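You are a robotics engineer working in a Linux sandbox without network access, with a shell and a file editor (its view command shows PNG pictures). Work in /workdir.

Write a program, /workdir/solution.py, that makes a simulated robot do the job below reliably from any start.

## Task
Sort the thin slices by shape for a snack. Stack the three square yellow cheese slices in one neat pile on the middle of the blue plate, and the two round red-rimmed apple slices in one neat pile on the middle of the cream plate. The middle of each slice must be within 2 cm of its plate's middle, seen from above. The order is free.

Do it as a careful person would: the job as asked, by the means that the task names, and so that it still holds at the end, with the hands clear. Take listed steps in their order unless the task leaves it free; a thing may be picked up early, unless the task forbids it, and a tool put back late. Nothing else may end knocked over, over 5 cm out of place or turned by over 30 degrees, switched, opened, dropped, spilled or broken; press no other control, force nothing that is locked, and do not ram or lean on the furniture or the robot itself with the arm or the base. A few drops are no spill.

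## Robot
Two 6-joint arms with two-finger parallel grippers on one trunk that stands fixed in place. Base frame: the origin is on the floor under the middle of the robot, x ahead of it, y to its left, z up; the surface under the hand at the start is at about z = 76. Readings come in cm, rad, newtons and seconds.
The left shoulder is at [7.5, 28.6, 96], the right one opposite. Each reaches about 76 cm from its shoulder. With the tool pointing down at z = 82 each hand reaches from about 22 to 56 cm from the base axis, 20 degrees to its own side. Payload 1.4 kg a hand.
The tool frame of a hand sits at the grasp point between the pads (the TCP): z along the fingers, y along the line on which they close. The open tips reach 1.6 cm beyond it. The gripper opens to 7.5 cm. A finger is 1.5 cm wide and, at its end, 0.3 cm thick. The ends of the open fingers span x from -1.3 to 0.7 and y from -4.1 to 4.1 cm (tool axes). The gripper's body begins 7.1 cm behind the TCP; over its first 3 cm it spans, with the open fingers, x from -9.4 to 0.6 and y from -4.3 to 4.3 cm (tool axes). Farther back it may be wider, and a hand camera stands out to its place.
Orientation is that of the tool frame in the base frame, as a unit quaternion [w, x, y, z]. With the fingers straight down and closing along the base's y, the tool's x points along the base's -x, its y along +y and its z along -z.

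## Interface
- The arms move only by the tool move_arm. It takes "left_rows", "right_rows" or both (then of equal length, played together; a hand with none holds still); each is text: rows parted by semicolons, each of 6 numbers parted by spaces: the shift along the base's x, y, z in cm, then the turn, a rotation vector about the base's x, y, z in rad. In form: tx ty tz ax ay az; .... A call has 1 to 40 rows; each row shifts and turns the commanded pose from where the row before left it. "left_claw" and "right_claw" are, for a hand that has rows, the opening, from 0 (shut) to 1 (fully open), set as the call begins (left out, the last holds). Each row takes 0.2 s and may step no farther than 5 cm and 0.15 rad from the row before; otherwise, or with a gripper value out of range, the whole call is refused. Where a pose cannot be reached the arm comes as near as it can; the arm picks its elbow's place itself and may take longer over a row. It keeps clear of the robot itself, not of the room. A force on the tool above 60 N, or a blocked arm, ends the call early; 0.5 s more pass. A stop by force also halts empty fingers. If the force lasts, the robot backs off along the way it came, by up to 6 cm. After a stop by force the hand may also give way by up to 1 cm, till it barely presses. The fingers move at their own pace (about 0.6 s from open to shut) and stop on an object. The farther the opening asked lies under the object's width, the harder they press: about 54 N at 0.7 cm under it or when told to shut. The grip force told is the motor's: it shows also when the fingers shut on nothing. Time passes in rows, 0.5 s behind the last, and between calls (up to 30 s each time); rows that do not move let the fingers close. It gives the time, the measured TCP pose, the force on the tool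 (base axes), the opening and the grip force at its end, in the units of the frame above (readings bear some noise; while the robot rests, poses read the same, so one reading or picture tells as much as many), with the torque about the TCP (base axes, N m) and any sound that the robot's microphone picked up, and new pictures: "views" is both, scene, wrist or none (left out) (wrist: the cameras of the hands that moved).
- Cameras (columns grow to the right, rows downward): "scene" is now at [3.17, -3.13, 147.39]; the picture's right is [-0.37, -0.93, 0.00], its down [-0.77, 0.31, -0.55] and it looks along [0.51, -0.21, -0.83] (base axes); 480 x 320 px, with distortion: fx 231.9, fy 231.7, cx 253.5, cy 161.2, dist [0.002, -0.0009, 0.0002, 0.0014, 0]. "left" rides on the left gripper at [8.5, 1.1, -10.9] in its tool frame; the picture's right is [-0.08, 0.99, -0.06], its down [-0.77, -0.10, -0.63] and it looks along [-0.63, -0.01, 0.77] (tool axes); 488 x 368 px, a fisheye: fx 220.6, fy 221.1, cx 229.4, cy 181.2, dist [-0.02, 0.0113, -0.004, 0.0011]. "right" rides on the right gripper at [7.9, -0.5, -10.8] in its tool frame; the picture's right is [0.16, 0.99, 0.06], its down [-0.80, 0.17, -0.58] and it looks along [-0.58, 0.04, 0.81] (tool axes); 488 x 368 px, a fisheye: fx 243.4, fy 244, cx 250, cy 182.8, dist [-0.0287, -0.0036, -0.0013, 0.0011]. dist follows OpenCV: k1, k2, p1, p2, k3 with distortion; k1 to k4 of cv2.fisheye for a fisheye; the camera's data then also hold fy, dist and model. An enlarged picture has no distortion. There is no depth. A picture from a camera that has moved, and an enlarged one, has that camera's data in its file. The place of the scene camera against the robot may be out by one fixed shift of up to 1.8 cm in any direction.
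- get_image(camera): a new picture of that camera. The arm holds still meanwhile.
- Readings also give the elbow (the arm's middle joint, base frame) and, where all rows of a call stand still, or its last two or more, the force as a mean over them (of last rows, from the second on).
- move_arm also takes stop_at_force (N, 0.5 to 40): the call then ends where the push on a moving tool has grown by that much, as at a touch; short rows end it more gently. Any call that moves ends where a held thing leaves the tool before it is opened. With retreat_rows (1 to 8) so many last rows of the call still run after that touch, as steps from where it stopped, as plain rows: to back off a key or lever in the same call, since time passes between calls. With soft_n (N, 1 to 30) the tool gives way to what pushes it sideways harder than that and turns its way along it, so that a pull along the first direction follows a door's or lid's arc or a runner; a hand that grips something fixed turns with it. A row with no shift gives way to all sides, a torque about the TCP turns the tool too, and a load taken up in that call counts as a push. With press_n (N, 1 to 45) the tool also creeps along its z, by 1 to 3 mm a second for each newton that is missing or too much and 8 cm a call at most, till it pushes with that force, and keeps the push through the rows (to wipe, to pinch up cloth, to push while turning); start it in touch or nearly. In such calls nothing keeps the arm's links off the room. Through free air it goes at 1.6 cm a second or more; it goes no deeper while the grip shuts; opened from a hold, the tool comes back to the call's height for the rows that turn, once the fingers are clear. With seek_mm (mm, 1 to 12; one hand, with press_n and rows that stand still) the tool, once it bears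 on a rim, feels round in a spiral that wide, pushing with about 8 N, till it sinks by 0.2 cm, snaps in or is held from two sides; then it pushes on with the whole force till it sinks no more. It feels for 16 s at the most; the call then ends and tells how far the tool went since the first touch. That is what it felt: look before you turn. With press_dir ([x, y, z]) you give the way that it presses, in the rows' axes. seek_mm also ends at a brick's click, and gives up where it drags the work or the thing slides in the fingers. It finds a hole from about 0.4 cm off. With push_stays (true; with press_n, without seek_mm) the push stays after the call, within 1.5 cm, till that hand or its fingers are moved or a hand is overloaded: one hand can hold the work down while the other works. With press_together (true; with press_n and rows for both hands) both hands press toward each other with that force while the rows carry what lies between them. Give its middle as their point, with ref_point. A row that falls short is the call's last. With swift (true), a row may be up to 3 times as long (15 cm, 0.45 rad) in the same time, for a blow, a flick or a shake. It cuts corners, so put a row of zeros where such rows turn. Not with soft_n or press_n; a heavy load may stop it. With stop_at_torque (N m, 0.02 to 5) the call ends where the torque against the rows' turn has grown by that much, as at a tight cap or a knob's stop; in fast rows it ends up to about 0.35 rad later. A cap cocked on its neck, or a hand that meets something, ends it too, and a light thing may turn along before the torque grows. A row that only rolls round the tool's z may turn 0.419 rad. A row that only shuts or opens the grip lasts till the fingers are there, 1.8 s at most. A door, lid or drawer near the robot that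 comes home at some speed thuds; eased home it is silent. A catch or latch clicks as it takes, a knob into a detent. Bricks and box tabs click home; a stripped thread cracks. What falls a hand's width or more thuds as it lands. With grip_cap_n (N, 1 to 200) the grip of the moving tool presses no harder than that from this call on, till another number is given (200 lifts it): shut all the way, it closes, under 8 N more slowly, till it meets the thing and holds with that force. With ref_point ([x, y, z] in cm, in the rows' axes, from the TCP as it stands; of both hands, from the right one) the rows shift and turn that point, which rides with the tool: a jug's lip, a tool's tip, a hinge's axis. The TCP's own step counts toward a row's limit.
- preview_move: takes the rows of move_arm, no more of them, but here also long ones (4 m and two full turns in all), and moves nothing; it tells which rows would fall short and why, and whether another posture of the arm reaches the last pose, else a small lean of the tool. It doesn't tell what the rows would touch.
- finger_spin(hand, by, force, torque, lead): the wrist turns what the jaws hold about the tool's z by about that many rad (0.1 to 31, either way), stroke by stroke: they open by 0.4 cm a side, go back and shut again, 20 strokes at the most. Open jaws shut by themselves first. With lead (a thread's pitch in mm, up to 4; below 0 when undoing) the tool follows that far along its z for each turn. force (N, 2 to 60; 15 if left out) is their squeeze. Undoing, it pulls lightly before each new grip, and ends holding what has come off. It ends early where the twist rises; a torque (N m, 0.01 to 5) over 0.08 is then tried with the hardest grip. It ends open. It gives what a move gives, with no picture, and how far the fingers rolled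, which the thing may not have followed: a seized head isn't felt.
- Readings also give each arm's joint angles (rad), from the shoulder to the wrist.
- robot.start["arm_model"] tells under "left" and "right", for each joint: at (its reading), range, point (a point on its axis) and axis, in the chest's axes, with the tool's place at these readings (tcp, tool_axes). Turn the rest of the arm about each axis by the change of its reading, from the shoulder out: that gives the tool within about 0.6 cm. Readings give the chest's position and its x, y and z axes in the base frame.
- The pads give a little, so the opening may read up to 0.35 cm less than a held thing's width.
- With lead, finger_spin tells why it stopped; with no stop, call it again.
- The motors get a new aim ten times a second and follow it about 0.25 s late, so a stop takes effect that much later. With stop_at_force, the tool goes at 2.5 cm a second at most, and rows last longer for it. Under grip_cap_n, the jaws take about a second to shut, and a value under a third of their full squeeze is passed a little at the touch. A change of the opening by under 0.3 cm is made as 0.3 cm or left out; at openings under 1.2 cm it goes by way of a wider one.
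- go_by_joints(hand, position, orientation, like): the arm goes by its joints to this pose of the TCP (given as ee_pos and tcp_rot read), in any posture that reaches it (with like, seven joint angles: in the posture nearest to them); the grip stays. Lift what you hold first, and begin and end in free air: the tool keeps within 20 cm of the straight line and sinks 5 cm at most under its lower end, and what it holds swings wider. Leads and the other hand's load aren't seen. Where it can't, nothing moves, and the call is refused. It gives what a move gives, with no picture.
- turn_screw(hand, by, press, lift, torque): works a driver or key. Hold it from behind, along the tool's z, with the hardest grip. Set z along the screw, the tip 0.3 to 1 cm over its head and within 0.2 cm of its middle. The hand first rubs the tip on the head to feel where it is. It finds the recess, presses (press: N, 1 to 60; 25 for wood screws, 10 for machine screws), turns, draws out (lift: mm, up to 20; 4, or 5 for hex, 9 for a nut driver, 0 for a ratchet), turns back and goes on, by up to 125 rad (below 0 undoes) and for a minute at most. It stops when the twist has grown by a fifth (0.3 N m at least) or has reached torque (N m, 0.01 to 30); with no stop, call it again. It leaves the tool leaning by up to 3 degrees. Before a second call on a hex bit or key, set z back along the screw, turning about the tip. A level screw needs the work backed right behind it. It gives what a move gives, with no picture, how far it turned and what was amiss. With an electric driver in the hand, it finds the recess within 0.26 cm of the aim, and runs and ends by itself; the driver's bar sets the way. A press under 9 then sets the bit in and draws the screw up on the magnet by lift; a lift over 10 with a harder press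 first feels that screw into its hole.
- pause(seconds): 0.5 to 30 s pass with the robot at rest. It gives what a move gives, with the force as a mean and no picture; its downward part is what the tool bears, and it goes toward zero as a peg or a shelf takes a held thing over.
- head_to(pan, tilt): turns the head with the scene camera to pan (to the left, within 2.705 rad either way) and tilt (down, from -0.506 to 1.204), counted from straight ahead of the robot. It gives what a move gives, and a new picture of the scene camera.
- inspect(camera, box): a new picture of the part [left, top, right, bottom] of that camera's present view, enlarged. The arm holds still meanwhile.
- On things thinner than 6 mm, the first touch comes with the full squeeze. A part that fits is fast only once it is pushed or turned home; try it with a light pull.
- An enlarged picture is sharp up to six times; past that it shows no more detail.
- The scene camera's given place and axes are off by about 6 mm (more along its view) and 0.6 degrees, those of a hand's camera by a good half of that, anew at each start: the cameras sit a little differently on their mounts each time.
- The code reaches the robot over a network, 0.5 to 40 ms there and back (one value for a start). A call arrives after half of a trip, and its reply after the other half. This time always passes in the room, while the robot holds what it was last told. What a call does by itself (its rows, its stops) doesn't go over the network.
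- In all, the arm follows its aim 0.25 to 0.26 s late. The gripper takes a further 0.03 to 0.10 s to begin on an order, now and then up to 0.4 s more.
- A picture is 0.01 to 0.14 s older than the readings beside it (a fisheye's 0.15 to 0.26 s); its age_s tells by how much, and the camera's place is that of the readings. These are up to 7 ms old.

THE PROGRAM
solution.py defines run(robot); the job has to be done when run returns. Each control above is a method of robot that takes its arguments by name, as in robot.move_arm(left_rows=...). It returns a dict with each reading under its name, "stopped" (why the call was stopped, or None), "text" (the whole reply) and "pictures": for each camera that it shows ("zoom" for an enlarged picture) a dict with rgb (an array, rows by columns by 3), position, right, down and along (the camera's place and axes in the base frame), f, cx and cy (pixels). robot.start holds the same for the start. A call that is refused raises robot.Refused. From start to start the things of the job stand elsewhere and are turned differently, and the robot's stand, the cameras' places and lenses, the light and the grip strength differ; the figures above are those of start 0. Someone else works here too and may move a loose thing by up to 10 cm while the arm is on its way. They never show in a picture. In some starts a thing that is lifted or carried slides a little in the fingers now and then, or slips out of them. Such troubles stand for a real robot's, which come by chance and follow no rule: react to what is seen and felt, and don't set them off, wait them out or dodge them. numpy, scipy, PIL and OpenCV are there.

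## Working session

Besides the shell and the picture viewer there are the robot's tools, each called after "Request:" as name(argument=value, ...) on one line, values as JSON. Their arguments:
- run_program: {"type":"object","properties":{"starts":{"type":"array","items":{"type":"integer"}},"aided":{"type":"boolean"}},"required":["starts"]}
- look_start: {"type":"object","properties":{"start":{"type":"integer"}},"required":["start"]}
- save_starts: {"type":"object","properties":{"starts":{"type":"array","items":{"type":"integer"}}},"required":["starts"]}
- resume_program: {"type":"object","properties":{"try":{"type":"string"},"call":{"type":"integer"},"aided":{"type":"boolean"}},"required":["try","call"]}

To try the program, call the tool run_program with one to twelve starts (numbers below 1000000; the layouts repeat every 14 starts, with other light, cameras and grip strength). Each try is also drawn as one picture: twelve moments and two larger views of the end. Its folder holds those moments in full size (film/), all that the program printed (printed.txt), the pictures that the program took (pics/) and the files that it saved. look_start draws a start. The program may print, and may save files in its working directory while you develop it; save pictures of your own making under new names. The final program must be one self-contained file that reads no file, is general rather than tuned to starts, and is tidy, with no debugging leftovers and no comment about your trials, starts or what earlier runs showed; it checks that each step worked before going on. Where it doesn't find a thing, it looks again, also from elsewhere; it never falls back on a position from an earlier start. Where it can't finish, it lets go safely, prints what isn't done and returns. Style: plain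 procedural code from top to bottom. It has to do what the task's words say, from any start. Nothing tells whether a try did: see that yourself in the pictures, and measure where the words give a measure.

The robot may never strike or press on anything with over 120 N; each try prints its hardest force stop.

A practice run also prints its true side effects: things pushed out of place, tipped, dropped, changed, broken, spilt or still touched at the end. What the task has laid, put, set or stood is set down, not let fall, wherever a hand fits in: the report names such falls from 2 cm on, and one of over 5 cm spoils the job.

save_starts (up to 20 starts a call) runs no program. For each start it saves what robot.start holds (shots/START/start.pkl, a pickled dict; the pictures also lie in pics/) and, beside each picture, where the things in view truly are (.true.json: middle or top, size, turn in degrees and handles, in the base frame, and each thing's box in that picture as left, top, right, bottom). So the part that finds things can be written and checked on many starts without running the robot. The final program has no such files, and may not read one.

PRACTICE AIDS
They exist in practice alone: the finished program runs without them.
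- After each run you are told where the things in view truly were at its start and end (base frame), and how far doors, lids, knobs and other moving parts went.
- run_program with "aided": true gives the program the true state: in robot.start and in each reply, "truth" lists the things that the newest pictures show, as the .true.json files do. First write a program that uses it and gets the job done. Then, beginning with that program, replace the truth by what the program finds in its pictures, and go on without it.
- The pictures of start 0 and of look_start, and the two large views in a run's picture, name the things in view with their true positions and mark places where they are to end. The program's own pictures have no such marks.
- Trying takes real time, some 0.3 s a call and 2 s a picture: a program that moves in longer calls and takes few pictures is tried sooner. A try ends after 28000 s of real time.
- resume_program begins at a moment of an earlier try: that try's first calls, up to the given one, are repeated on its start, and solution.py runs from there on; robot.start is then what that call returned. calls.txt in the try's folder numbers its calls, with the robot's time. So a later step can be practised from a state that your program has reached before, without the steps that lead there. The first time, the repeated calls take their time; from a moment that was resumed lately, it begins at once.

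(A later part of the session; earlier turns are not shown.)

```bash
cd /workdir && cat src/b_vision.py; ls; ls -d *_start* | tail -40
```

```text
# ---------------------------------------------------------------- geometry

def turn(vector):
    return cv2.Rodrigues(np.asarray(vector, float))[0]


def turn_vector(matrix):
    return Rotation.from_matrix(matrix).as_rotvec()


def yaw_of(rot):
    return np.arctan2(rot[1, 0], rot[0, 0])


def apart(a, b):
    """Distance seen from above."""
    return np.hypot(a[0] - b[0], a[1] - b[1])


def along_chain(corners, counts):
    """Evenly spread points on a chain of corners, and the chain's direction at each."""
    points, tangents = [], []
    for a, b, n in zip(corners[:-1], corners[1:], counts):
        points.append(a + (b - a) * ((np.arange(n) + 0.5) / n)[:, None])
        tangents.append(np.tile((b - a) / np.linalg.norm(b - a), (n, 1)))
    return np.vstack(points), np.vstack(tangents)


def outline(kind):
    """Points and directions round a thing's top, anticlockwise, in its own frame."""
    if kind == "cheese":
        signs = np.array([[1, 1], [-1, 1], [-1, -1], [1, -1], [1, 1]])
        return along_chain(np.c_[signs * CHEESE_HALF, np.zeros(5)], [16] * 4)
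    radius, n = (FLESH_RADIUS, 64) if kind == "apple" else (PLATE_RADIUS, 128)
    a = np.arange(n) * 2 * np.pi / n
    return radius * np.c_[np.cos(a), np.sin(a), 0 * a], np.c_[-np.sin(a), np.cos(a), 0 * a]


def edge_of(thing):
    return thing["pos"] + outline(thing["kind"])[0] @ thing["rot"].T


def beside(thing, points):
    """How far each point lies outside a thing's outline, seen square onto its top."""
    local = ((points - thing["pos"]) @ thing["rot"])[:, :2]
    if thing["kind"] == "cheese":
        return np.linalg.norm(np.maximum(np.abs(local) - CHEESE_HALF, 0), axis=1)
    return np.maximum(np.linalg.norm(local, axis=1) - (APPLE_RADIUS if thing["kind"] == "apple" else PLATE_RADIUS), 0)


def height_over(thing, points):
    """How far each point lies above the plane of a thing's top."""
    return (points - thing["pos"]) @ thing["rot"][:, 2]


def finger_outline(width):
    corners = FINGER + [0, width / 2, 0]
    points, tangents = along_chain(corners, [6, 14, 3, 6, 14])
    return np.vstack([points, points * [1, -1, 1]]), np.vstack([tangents, tangents * [-1, 1, -1]])


# ---------------------------------------------------------------- seeing

def camera_of(picture):
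    u, _, vt = np.linalg.svd(np.array([picture["right"], picture["down"], picture["along"]], float).T)
    cam = dict(picture, axes=u @ vt, position=np.array(picture["position"], float))
    cam["image"] = cv2.GaussianBlur(picture["rgb"].astype(np.float32), (0, 0), 0.6)
    cam["blocked"] = np.zeros(picture["rgb"].shape[:2], np.float32)
    return cam


def project(cam, points):
    x, y, z = np.moveaxis((points - cam["position"]) @ cam["axes"], -1, 0)
    k = cam.get("dist")
    if cam.get("model") == "fisheye":
        r = np.hypot(x, y) + 1e-9
        t = np.arctan2(r, z)
        scale = t * np.polyval([k[3], k[2], k[1], k[0], 1], t * t) / r
        a, b = x * scale, y * scale
    else:
        a, b = x / np.maximum(z, 0.1), y / np.maximum(z, 0.1)
        if k is not None:
            r2 = np.minimum(a * a + b * b, 3.0)
            scale = np.polyval([k[4], k[1], k[0], 1], r2)
            a, b = (a * scale + 2 * k[2] * a * b + k[3] * (r2 + 2 * a * a),
                    b * scale + 2 * k[3] * a * b + k[2] * (r2 + 2 * b * b))
    return np.stack([cam["f"] * a + cam["cx"], cam.get("fy", cam["f"]) * b + cam["cy"]], -1)


def sample(image, pixels):
    pixels = pixels.astype(np.float32).reshape(len(pixels), -1, 2)
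    return cv2.remap(image, pixels, None, cv2.INTER_LINEAR, borderMode=cv2.BORDER_REPLICATE)


def in_view(cam, pixels):
    rows, columns = cam["blocked"].shape
    inside = np.all((pixels > 3) & (pixels < [columns - 4, rows - 4]), axis=-1)
    if cam.get("model") == "fisheye":
        inside &= np.hypot(pixels[..., 0] - cam["cx"], pixels[..., 1] - cam["cy"]) < 0.93 * cam["f"]
    return inside & (sample(cam["blocked"], pixels).reshape(inside.shape) == 0)


def block(cam, points):
    """Mark the part of the picture that a body with these corners hides."""
    hull = cv2.convexHull(np.round(project(cam, points)).astype(np.int32))
    cv2.fillConvexPoly(cam["blocked"], hull, 1.0)
    cv2.polylines(cam["blocked"], [hull], True, 1.0, 7)


def pixels_and_normals(cam, points, tangents):
    pixels = project(cam, points)
    ahead = project(cam, points + 0.01 * tangents) - pixels
    ahead /= np.linalg.norm(ahead, axis=1)[:, None] + 1e-12
    return pixels, np.c_[-ahead[:, 1], ahead[:, 0]]


def find_edges(cam, pixels, normals, reach, inner):
    """How far out along each normal the picture's edge lies, and how strong it is.

    inner tells for each whether the innermost or the outermost edge is meant; None, the strongest.
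    """
    steps = np.arange(-reach - 2, reach + 2.01, 0.25)
    colours = sample(cam["image"], pixels[:, None] + steps[:, None] * normals[:, None])
    slope = 4 * gaussian_filter1d(uniform_filter1d(colours, 3, axis=0), 2.0, axis=1, order=1)
    strength = np.linalg.norm(slope, axis=2)
    peaks = (strength >= np.roll(strength, 1, 1)) & (strength > np.roll(strength, -1, 1))
    strength, slope, steps = (strength * peaks)[:, 8:-8], slope[:, 8:-8], steps[8:-8]
    if inner is None:
        best = np.argmax(strength * np.exp(-0.5 * (steps / reach) ** 2), axis=1)
    else:
        clear = strength >= np.maximum(4.0, np.where(inner, 0.22, 0.35) * strength.max(1))[:, None]
        strongest = slope[np.arange(len(slope)), strength.argmax(1)]
        clear &= inner[:, None] | (np.sum(slope * strongest[:, None], axis=2) > 0)
        best = np.where(inner, np.argmax(clear, axis=1), -1 - np.argmax(clear[:, ::-1], axis=1))
    return steps[best], strength[np.arange(len(best)), best]


def fit_outline(cam, model, pos, rot, spread, reaches, inner=None):
    """Move a rigid outline onto the picture's edges.

    spread tells how far it may shift (x, y, z) and turn (about x, y, z) from the given pose;
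    reaches, how far from the outline an edge is sought in each round.
    """
    first_pos, first_rot = pos, rot
    prior = np.diag(1 / np.square(spread))
    for reach in reaches:
        per_cm = cam["f"] / np.linalg.norm(pos - cam["position"])
        pixels, normals = pixels_and_normals(cam, pos + model[0] @ rot.T, model[1] @ rot.T)
        offsets, strength = find_edges(cam, pixels, normals, max(2.0, reach * per_cm), inner)
        edges = pixels + offsets[:, None] * normals
        visible = in_view(cam, pixels)
        usable = visible & (strength > 2.5)
        slack = max(0.7, 0.06 * per_cm)
        for width in (3, 2, 1):
            arms = model[0] @ rot.T
            pixels = project(cam, pos + arms)
            misses = np.sum((edges - pixels) * normals, axis=1)
            by_shift = np.stack([np.sum((project(cam, pos + arms + 0.01 * axis) - pixels) * normals, axis=1)
                                 for axis in np.eye(3)], axis=1) / 0.01
            jacobian = np.hstack([by_shift, np.cross(arms, by_shift)])
            scale = max(slack, width * reach * per_cm / 5)
            weights = usable / (1 + (misses / scale) ** 2) ** 2 / (3 * slack) ** 2
            strayed = np.r_[pos - first_pos, turn_vector(rot @ first_rot.T)]
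            step = np.linalg.solve(jacobian.T * weights @ jacobian + prior,
                                   jacobian.T @ (weights * misses) - prior @ strayed)
            pos, rot = pos + step[:3], turn(step[3:]) @ rot
    agreement = usable / (1 + (misses / slack) ** 2)
    return {"pos": pos, "rot": rot, "seen": visible.mean(),
            "support": np.sum(agreement > 0.3) / max(visible.sum(), 1),
            "merit": (agreement.sum() - strayed @ prior @ strayed) / max(visible.sum(), 1)}


def propose(cam, kind, centre, half, heights, axes, count):
    """The likeliest poses of a kind in a square around centre, on planes at these heights in these axes."""
    cell = 0.5 if kind in ("blue", "cream") else 0.25
    points, tangents = outline(kind)
    size = int(np.linalg.norm(points, axis=1).max() / cell) + 2
    ticks = np.arange(-int(half / cell) - size, int(half / cell) + size + 1) * cell
    yaws = np.radians(np.arange(0, 180, 10) if kind == "cheese" else [0])
    found = []
    for height in heights:
        grid = centre + np.stack(np.broadcast_arrays(ticks[:, None], ticks, height), -1) @ axes.T
        pixels = project(cam, grid)
        plane = np.log(sample(cam["image"], pixels) + 25) @ np.float32(CHANNEL[kind])
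        plane = cv2.GaussianBlur(plane, (0, 0), 1.0)
        slopes = np.array(np.gradient(plane))
        slopes *= in_view(cam, pixels) / (np.hypot(*slopes) + 0.04)
        scores = []
        for yaw in yaws:
            rot = turn(yaw * UP)
            cells = tuple((np.round(points @ rot.T / cell)[:, :2].astype(int) + size).T)
            inward = np.cross(UP, tangents @ rot.T)
            score = 0
            for axis in (0, 1):
                kernel = np.zeros((2 * size + 1,) * 2, np.float32)
                np.add.at(kernel, cells, inward[:, axis] / len(points))
                score = score + cv2.filter2D(slopes[axis], -1, kernel)
            scores.append(score[size:-size, size:-size])
        best = np.max(scores, axis=0)
        for i, j in np.argwhere((best == maximum_filter(best, size)) & (best > 0.1)):
            yaw = yaws[np.argmax([score[i, j] for score in scores])]
            found.append((best[i, j], grid[i + size, j + size], axes @ turn(yaw * UP)))
    kept = []
    for _, pos, rot in sorted(found, key=lambda f: -f[0]):
        near = size * cell * 0.6 * cam["f"] / np.linalg.norm(pos - cam["position"])
        if all(np.linalg.norm(project(cam, pos) - project(cam, other)) > near * 0.6 for other, _ in kept):
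            kept.append((pos, rot))
        if len(kept) == count:
            break
    return kept


def measure(cam, kind, pos, rot, tilt_spread, height_spread=2.0):
    """Fit a thing's pose from a guess."""
    spread = [2.0, 2.0, height_spread, tilt_spread, tilt_spread, 0.3]
    points, tangents = outline(kind)
    side_shows = np.sum(((cam["position"] - pos) @ rot - points) * np.cross(tangents, UP), axis=1) > 2
    inner = side_shows | (kind == "apple") if kind in SLICES else None
    fit = fit_outline(cam, (points, tangents), pos, rot, spread, (0.55, 0.4, 0.25, 0.2, 0.15), inner)
    return dict(fit, kind=kind, range=np.linalg.norm(fit["pos"] - cam["position"]))


def as_leaning(cam, fit):
    """Fit a slice again, free to lean on something; that is rare, so it has to fit clearly better."""
    leaning = measure(cam, fit["kind"], fit["pos"], fit["rot"], 0.25)
    return dict(leaning, merit=leaning["merit"] - 0.08, support=leaning["support"] - 0.1)


def looks_right(cam, thing, expected=()):
    """Whether a fitted outline has the edges and the colours of its kind.

    Glare hides a plate's colour in a flat view, so a plate that is expected is known by its place.
    """
    kind = thing["kind"]
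    if thing["seen"] < 0.45 or thing["support"] < (0.73 if kind in SLICES else 0.6) + 0.45 * (1 - thing["seen"]):
        return False
    for old in expected:
        if kind not in SLICES and old["kind"] not in SLICES:
            gap = apart(thing["pos"], old["pos"])
            if gap < 5 or (gap > 14 and old["kind"] == kind):
                return gap < 5 and old["kind"] == kind
    arms = outline(kind)[0] @ thing["rot"].T
    pixels = project(cam, thing["pos"] + arms[:, None] * np.c_[[0.5, 0.75, 0.85, 1.0, 1.04, 1.08, 1.15]])
    colours, shown = np.log(sample(cam["image"], pixels) + 10), in_view(cam, pixels).all(axis=1)
    rings = colours[shown]
    if len(rings) < 16:
        return False
    inside = np.median(rings[:, 2], axis=0)
    contrast = inside - np.median(rings[:, 6], axis=0)
    yellow = (inside[0] + inside[1]) / 2 - inside[2]
    if kind not in SLICES:
        blue = contrast[2] - contrast[0] - 2 * yellow
        return blue > 0.55 if kind == "blue" else blue < 0.35 and contrast[1] > max(0.08, 1 - thing["support"])
    red_rim = np.median((rings[:, 3:6, 0] - rings[:, 3:6, 1]).max(axis=1)) - (inside[0] - inside[1])
    even = np.percentile(np.ptp(rings[:, :2] - inside, axis=2), 70) < 0.2
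    if kind == "apple":
        return even and yellow > 0 and red_rim > max(0.06, 0.2 - yellow)
    if thing["range"] > FAR and thing["support"] < 0.85 and contrast @ CHANNEL[kind] < 0.16:
        return False
    either_side = (shown * np.abs(colours[:, 2] - colours[:, 6]).max(axis=1)).reshape(2, -1).max(axis=0)
    return even and yellow > 0.28 and np.mean(either_side > 0.14) > 0.7 * np.mean(either_side > 0)


def guesses_for(cam, kind, centre, half, known):
    """Poses worth fitting: where the kind is known or shows lying flat; on a plate also piled or leaning."""
    above = cam["position"][2]
    lowest = 1.06 * (above - HEIGHT[kind])
    highest = max(3.0, 0.96 * (above - (PILE_TOP if kind in SLICES else HEIGHT[kind])))
    heights = above - lowest / 1.08 ** np.arange(np.clip(np.log(lowest / highest) / 0.077 + 1, 1, 8))
    guesses = [(thing["pos"], thing["rot"]) for thing in known
               if thing["kind"] == kind and in_view(cam, project(cam, thing["pos"][None]))[0]]
    for pos, rot in propose(cam, kind, centre * [1, 1, 0], half, heights, np.eye(3), 6 if kind in SLICES else 3):
        guesses.append((pos, rot))
        pos = seen_at(cam, pos, RIM_TOP)
        plate = plate_at(pos, known, 3.2) if kind in SLICES else None
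        if plate and apart(pos, plate["pos"]) < 3.5:
            guesses += [(pile_top(plate, kind, n + 1), rot) for n in range(SLICES[kind])]
        elif plate and above - RIM_TOP > 0.7 * apart(pos, cam["position"]):
            hinge = np.cross(pos - plate["pos"], UP) / apart(pos, plate["pos"])
            for slope in RIM_SLOPES[:1 + int(apart(pos, plate["pos"]) > 8)]:
                guesses += propose(cam, kind, pos, 2.0, (-0.6, 0, 0.6), turn(slope * hinge), 1)
    return guesses + [(pos, rot @ turn(np.pi / 2 * UP)) for pos, rot in guesses if kind == "cheese"]


def find(cam, centre, half, expected, tilt_spread):
    """The plates and slices in a square round centre, on a table that is about at z = 0."""
    things = []
    for kinds in (PLATE_FOR.values(), SLICES):
        fits = [measure(cam, kind, pos, rot, tilt_spread)
                for kind in kinds for pos, rot in guesses_for(cam, kind, centre, half, things + expected)]
        fits += [as_leaning(cam, fit) for fit in fits
                 if kinds is SLICES and fit["range"] < FAR and fit["seen"] > 0.8 and 0.4 < fit["merit"] < 0.88]
        for thing in sorted(fits, key=lambda fit: -fit["merit"] - 0.1 * any(unmoved(fit, old) for old in expected)):
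            upright = thing["rot"][2, 2] > (0.8 if thing["kind"] in SLICES else 0.96)
            on_table = abs(thing["pos"][2] - 1.5) < 2.5 + 0.12 * thing["range"]
            facing = (cam["position"] - thing["pos"]) @ thing["rot"][:, 2] > 0.2 * thing["range"]
            new = not any(twins(cam, thing, other) for other in things)
            if upright and on_table and facing and new and looks_right(cam, thing, expected):
                things.append(thing)
    return things


def seen_at(cam, point, height):
    """The point at this height that the camera sees in line with the given one."""
    ray = point - cam["position"]
    return point + ray * (height - point[2]) / ray[2]


def unmoved(fit, old):
    """Whether a fit bears out what a near look has measured before."""
    return (fit["kind"] == old["kind"] and old.get("range", 0) < FAR and old.get("seen", 1) > 0.8
            and np.linalg.norm(fit["pos"] - old["pos"]) < 1.2 and abs(fit["rot"][:, 0] @ old["rot"][:, 0]) > 0.95)


def twins(cam, thing, other):
    """Whether two fits in one picture stand for the same thing."""
    if thing["kind"] not in SLICES or other["kind"] not in SLICES:
        return thing["kind"] == other["kind"]
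    gap = np.linalg.norm(project(cam, thing["pos"]) - project(cam, other["pos"]))
    return gap < 1.6 * cam["f"] / thing["range"]


def plate_at(point, things, margin):
    return next((thing for thing in things
                 if thing["kind"] not in SLICES and apart(point, thing["pos"]) < PLATE_RADIUS + margin), None)


def plate_under(thing, things):
    """The plate that a slice lies on or leans on, if any."""
    return plate_at(thing["pos"], things, 1.5 if thing["rot"][2, 2] > np.cos(2 * FLAT) else 3.2)


def pile_top(plate, kind, count):
    return plate["pos"] + (PLATE_FLOOR + count * HEIGHT[kind] - HEIGHT[plate["kind"]]) * UP


def level(cam, things, known, pivot, tilt_spread, lift_spread):
    """Turn about pivot and lift the camera and its things till they rest on z = 0.

    Returns that turn and that lift.
    """
    rows, misses, spreads = list(np.eye(3)), [0, 0, 0], [tilt_spread, tilt_spread, lift_spread]
    for thing in things:
        leans = thing["rot"][2, 2] < np.cos(0.05 + 2 * tilt_spread)
        if thing["kind"] in SLICES and (leans or thing["seen"] < 0.8 or plate_under(thing, things + known)):
            continue
        x, y, _ = thing["pos"] - pivot
        rows += [[y, -x, 1], [0, 1, 0], [-1, 0, 0]]
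        misses += [HEIGHT[thing["kind"]] - thing["pos"][2], -thing["rot"][0, 2], -thing["rot"][1, 2]]
        doubt = (1.0 if thing["kind"] in SLICES else 0.5) / (thing["seen"] * thing["support"]) ** 2
        spreads += [0.05 + 0.012 * doubt * (cam["position"][2] + 0.3 * thing["range"])]
        spreads += [0.0013 * doubt * thing["range"]] * 2
    rows, misses = np.array(rows) / np.c_[spreads], np.array(misses) / spreads
    weights = np.ones(len(rows))
    for _ in range(8):
        best = np.linalg.solve(rows.T * weights @ rows, rows.T @ (weights * misses))
        weights[3:] = 1 / (1 + ((rows @ best - misses)[3:] / 1.5) ** 2)
    tilt, lift = turn([best[0], best[1], 0]), best[2] * UP
    cam["position"], cam["axes"] = pivot + lift + tilt @ (cam["position"] - pivot), tilt @ cam["axes"]
    for thing in things:
        thing["pos"], thing["rot"] = pivot + lift + tilt @ (thing["pos"] - pivot), tilt @ thing["rot"]
    return tilt, lift


def lay_flat(cam, things, known):
    """Take out small tilts, and the heights of far things, which one picture tells poorly."""
    for thing in things:
        far = thing["range"] > FAR or (thing["kind"] in SLICES and thing["seen"] < 0.8)
        if thing["kind"] not in SLICES or thing["rot"][2, 2] > np.cos(2 * FLAT if far else FLAT):
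            thing["rot"] = turn(yaw_of(thing["rot"]) * UP)
        if far:
            on_plate = thing["kind"] in SLICES and plate_under(thing, things + known)
            thing["pos"] = seen_at(cam, thing["pos"], RIM_TOP if on_plate else HEIGHT[thing["kind"]])


def merge(cam, things, known):
    """The things just seen, and those known before that this picture says nothing against."""
    kept = []
    for old in known:
        same = [thing for thing in things if thing["kind"] == old["kind"]]
        if old["kind"] in SLICES:
            shown = in_view(cam, project(cam, edge_of(old))).mean()
            missed = shown > 0.8 and np.linalg.norm(old["pos"] - cam["position"]) < 22
            gone = missed or any(apart(old["pos"], thing["pos"]) < 4.5 for thing in same)
        else:
            gone = bool(same)
        if not gone:
            kept.append(dict(old, fresh=False))
    return [dict(thing, fresh=True) for thing in things] + kept
base.py
calls.py
dev.py
drop.py
drop2.py
ed.py
ev.py
ev2.py
ev_base.txt
evc.py
exp.py
feat.pkl
fing.py
fing2.py
geo.py
hv.py
leads.pkl
leads.py
leads2.py
leads3.py
lib.py
m_scene.png
m_w.png
mk_cheese.py
mkres.py
mont.py
moved.py
o.png
o2.png
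old
ov.py
pics
roll.py
rp.py
runs
seq.py
sh.py
shots
show.py
solution.py
src
start0
summ.sh
t1.py
t10.py
t11.py
t12.py
t13.py
t2.py
t3.py
t4.py
t5.py
t6.py
t7.py
t8.py
t9.py
tplan.py
tplan2.py
why.pyls: cannot access '*_start*': No such file or directory
```

```bash
cd /workdir && ls runs | tail -40; grep -rh "left the tool" runs/*/calls.txt runs/*/printed.txt 2>/dev/null | cut -c1-260 | head -20; cat dev.py | head -120
```

```text
020_start18
021_start19
021_start20
021_start21
021_start22
021_start23
022_start21
023_start21
024_start24
024_start25
024_start26
024_start27
025_start140
025_start141
025_start142
025_start143
025_start144
025_start145
025_start146
025_start147
025_start148
025_start149
025_start150
025_start151
026_start145
026_start146
026_start147
026_start149
027_start1000
027_start1001
027_start1002
027_start1003
027_start1004
027_start1005
027_start1006
027_start1007
027_start1008
027_start1009
027_start152
027_start153
   !! 70 move_arm stopped in row 1 (left hand): the held thing left the tool; the commanded pose is now the measured one time_s: 90.9 | left_ee_pos: [33.32, 7.24, 77.43] | left_tcp_rot: [0.139, 0.492, 0.855, -0.093] | left_ft_force: [-0.2, -0.5, -0.3] | left_m
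   !! 128 move_arm stopped in row 1 (right hand): the held thing left the tool; the commanded pose is now the measured one time_s: 172.2 | left_ee_pos: [25.16, 44.65, 96.99] | left_tcp_rot: [-0.011, -0.148, 0.989, 0.004] | left_ft_force: [1.6, -0.5, 0.4] | lef
   !! 147 move_arm stopped in row 1 (right hand): the held thing left the tool; the commanded pose is now the measured one time_s: 189.8 | left_ee_pos: [25.16, 44.75, 96.91] | left_tcp_rot: [-0.007, -0.146, 0.989, 0.014] | left_ft_force: [0.1, -1.0, 0.0] | lef
   !! 208 move_arm stopped in row 1 (right hand): the held thing left the tool; the commanded pose is now the measured one time_s: 267.4 | left_ee_pos: [25.02, 44.78, 97.67] | left_tcp_rot: [-0.029, -0.149, 0.988, 0.014] | left_ft_force: [0.1, 0.2, -0.1] | lef
   !! 125 move_arm stopped in row 14 (left hand): the held thing left the tool; the commanded pose is now the measured one time_s: 204.3 | left joints allow a turn about the tool's z of: [1.92, -2.094] | stopped in row 14 (left hand): the held thing left the t
   !! 22 move_arm stopped in row 4 (left hand): the held thing left the tool; the commanded pose is now the measured one time_s: 37.4 | left joints allow a turn about the tool's z of: [1.92, -2.269] | stopped in row 4 (left hand): the held thing left the tool;
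   !! 142 move_arm stopped in row 12 (left hand): the held thing left the tool; the commanded pose is now the measured one time_s: 212.4 | left joints allow a turn about the tool's z of: [2.967, -1.222] | stopped in row 12 (left hand): the held thing left the 
   !! 202 move_arm stopped in row 5 (right hand): the held thing left the tool; the commanded pose is now the measured one time_s: 297.0 | right joints allow a turn about the tool's z of: [2.793, -1.396] | stopped in row 5 (right hand): the held thing left the
   !! 133 move_arm stopped in row 4 (left hand): the held thing left the tool; the commanded pose is now the measured one time_s: 211.7 | left joints allow a turn about the tool's z of: [2.793, -1.222] | stopped in row 4 (left hand): the held thing left the to
   !! 201 move_arm stopped in row 3 (left hand): the held thing left the tool; the commanded pose is now the measured one time_s: 318.4 | left joints allow a turn about the tool's z of: [2.793, -1.222] | stopped in row 3 (left hand): the held thing left the to
   !! 26 move_arm stopped in row 2 (left hand): the held thing left the tool; the commanded pose is now the measured one time_s: 44.0 | left joints allow a turn about the tool's z of: [2.269, -2.094] | stopped in row 2 (left hand): the held thing left the tool
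   !! 530 move_arm stopped in row 15 (left hand): the held thing left the tool; the commanded pose is now the measured one time_s: 869.3 | left joints allow a turn about the tool's z of: [2.443, -1.745] | stopped in row 15 (left hand): the held thing left the 
   !! 102 move_arm stopped in row 9 (left hand): the held thing left the tool; the commanded pose is now the measured one time_s: 159.5 | left joints allow a turn about the tool's z of: [1.745, -2.443] | stopped in row 9 (left hand): the held thing left the to
   !! 146 move_arm stopped in row 21 (left hand): the held thing left the tool; the commanded pose is now the measured one time_s: 229.5 | left joints allow a turn about the tool's z of: [1.92, -2.269] | stopped in row 21 (left hand): the held thing left the t
   !! 330 move_arm stopped in row 1 (left hand): the held thing left the tool; the commanded pose is now the measured one time_s: 459.1 | left joints allow a turn about the tool's z of: [2.618, -1.571] | stopped in row 1 (left hand): the held thing left the to
   !! 67 move_arm stopped in row 19 (left hand): the held thing left the tool; the commanded pose is now the measured one time_s: 112.9 | left joints allow a turn about the tool's z of: [1.745, -2.269] | stopped in row 19 (left hand): the held thing left the t
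   !! 114 move_arm stopped in row 21 (left hand): the held thing left the tool; the commanded pose is now the measured one time_s: 194.1 | left joints allow a turn about the tool's z of: [1.92, -2.269] | stopped in row 21 (left hand): the held thing left the t
   !! 438 move_arm stopped in row 9 (left hand): the held thing left the tool; the commanded pose is now the measured one time_s: 689.5 | left joints allow a turn about the tool's z of: [1.571, -2.443] | stopped in row 9 (left hand): the held thing left the to
   !! 337 move_arm stopped in row 11 (left hand): the held thing left the tool; the commanded pose is now the measured one time_s: 519.4 | left joints allow a turn about the tool's z of: [2.443, -1.571] | stopped in row 11 (left hand): the held thing left the 
   !! 353 move_arm stopped in row 14 (left hand): the held thing left the tool; the commanded pose is now the measured one time_s: 534.1 | left joints allow a turn about the tool's z of: [1.92, -2.094] | stopped in row 14 (left hand): the held thing left the t

import pickle as _pk, time as _tm, copy as _cp, traceback as _tb
np.set_printoptions(precision=2,suppress=True,linewidth=220)
_LOG=[]; _LOOKS=[]; _T=[0]
class _Log:
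    def __init__(s,r): s.r=r; s.start=r.start; s.Refused=r.Refused; _LOG.append(('start',{},r.start))
    def __getattr__(s,n):
        def f(**k):
            o=getattr(s.r,n)(**k); _LOG.append((n,k,o)); _T[0]=o.get('time_s',_T[0])
            if o.get('stopped') or (n=='move_arm' and 'out of reach' in o['text']) or 'sound' in o['text'].lower(): print('   !!',len(_LOG)-1,n,o.get('stopped'),' | '.join(l for l in o['text'].split('\n') if not l.startswith(('left_','right_','chest','head','truth')))[:400])
            if n=='preview_move' and 'every row' not in o['text']: print('   preview',o['text'][:400].replace('\n',' | '))
            return o
        return f
def _fmt(t):
    return '%s(%.1f,%.1f,%.2f y%.0f t%.0f s%.2f v%.1f r%.0f)'%(t['kind'][:2],*t['pos'],np.degrees(yaw_of(t['rot']))%180 if t['kind']=='cheese' else 0,np.degrees(np.arccos(min(1,t['rot'][2,2]))),t.get('support',0),t.get('seen',0),t.get('range',0))
def _state(arm): return _cp.deepcopy({k:v for k,v in arm.items() if k not in('robot','camera')})
_look=look
def look(arm,known):
    before=_state(arm); t0=_tm.time(); o=_look(arm,known); n=len(_LOG)-1
    _LOOKS.append(dict(n=n,before=before,after=_state(arm),known=_cp.deepcopy(known),out=_cp.deepcopy(o)))
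    p,R=tool_pose(arm); h=arm['held']
    print(' look',n,'%.0fs'%_T[0],arm['hand'][0],'tip',np.r_[(p+R@TIPS[0])[:2],tip_height((p,R))],'hd %.0f pt %.0f'%(np.degrees(heading_of(R)),np.degrees(np.arctan2(-R[2,0],-R[2,2]))),'off %.2f'%arm['offset'][2],'skew',np.degrees(turn_vector(arm['skew']))[:2],'w %.2f %.1fN'%(arm['width'],_LOG[-1][2][arm['hand']+'_finger_force']),
          ('held',h['pos'],np.degrees((R@h.get('shown',h)['rot'][:,2])@turn(heading_of(R)*UP))[:2]) if h else '')
    print('      ',' '.join(_fmt(t) for t in o if t['fresh']))
    return o
_survey=survey
def survey(*a):
    o=_survey(*a); print('SURVEY',len(_LOG)-1,' '.join(_fmt(t) for t in o)); return o
_plan=plan
def plan(*a):
    t0=_tm.process_time(); m=_plan(*a)
    print('PLAN %.1fs'%(_tm.process_time()-t0),m and (m['arm']['hand'],_fmt(m['thing']),'cost %.1f hd %.0f pitch %.0f puthd %.0f'%(m['cost'],np.degrees(heading_of(m['grasp'][1])),np.degrees(m['pitch']),np.degrees(heading_of(m['put'][1]))),m['spot'])); return m
_sf=set_fingers
def set_fingers(arm,o,**k):
    _sf(arm,o,**k); print(' fingers',len(_LOG)-1,o,'->',arm['width'],_LOG[-1][2][arm['hand']+'_finger_force'])
_ip=inspect_pile
def inspect_pile(job,things,kind):
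    print('INSPECT',kind); o=_ip(job,things,kind); pl=plate_for(kind,o); print(' pile',kind,job['count'],job['untidy'],job['unsure'],[t['pos']-pl['pos']+[0,0,1.83] for t in lying_on(pl,o)]); return o
_it=is_tidy
def is_tidy(t,pl):
    o=_it(t,pl); print(' TIDY',o,t['kind'],t['pos']-pl['pos']+[0,0,1.83],'yaw %.0f'%(np.degrees(yaw_of(t['rot']))%180)); return o
_yu=yaw_under
def yaw_under(arm,top,yaw):
    o=_yu(arm,top,yaw); print(' yaw_under %.1f -> %.1f'%(np.degrees(yaw),np.degrees(o))); return o
_st=settle
def settle(arm,pose,slack=1.0):
    n=len(_LOG); o=_st(arm,pose,slack)
    if len(_LOG)-n>4 or not o: print('   settle',n,len(_LOG)-n,o,difference(pose,tool_pose(arm))*np.repeat([1,57],3),[_LOG[i][2][arm['hand']+'_ft_force'][2] for i in range(n,len(_LOG))])
    return o
for _n in ('approach','pick','carry','lay_down','put','search'):
    def _w(f,n):
        def g(*a):
            o=f(*a); bad=(o is None) or (o is False) or (isinstance(o,tuple) and o[1] is None)
            if bad or n=='search': print('FAIL' if bad else 'DID',n,len(_LOG)-1)
            return o
        return g
    globals()[_n]=_w(globals()[_n],_n)
def _dump():
    import zlib
    b=zlib.compress(_pk.dumps((_LOG,_LOOKS)),1); n=30000000
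    for i in range(0,len(b),n): open('log%d.z'%(i//n),'wb').write(b[i:i+n])
_run=run
def run(robot):
    L=_Log(robot)
    try: _run(L)
    except Exception: print(_tb.format_exc()); print('CRASH')
    finally: print('END calls',len(_LOG),'time',_T[0]); print(' '*3000); _dump()
_wo=way_out
def way_out(things,thing):
    o=_wo(things,thing)
    if np.any(o): print('DID way_out',o)
    return o
```

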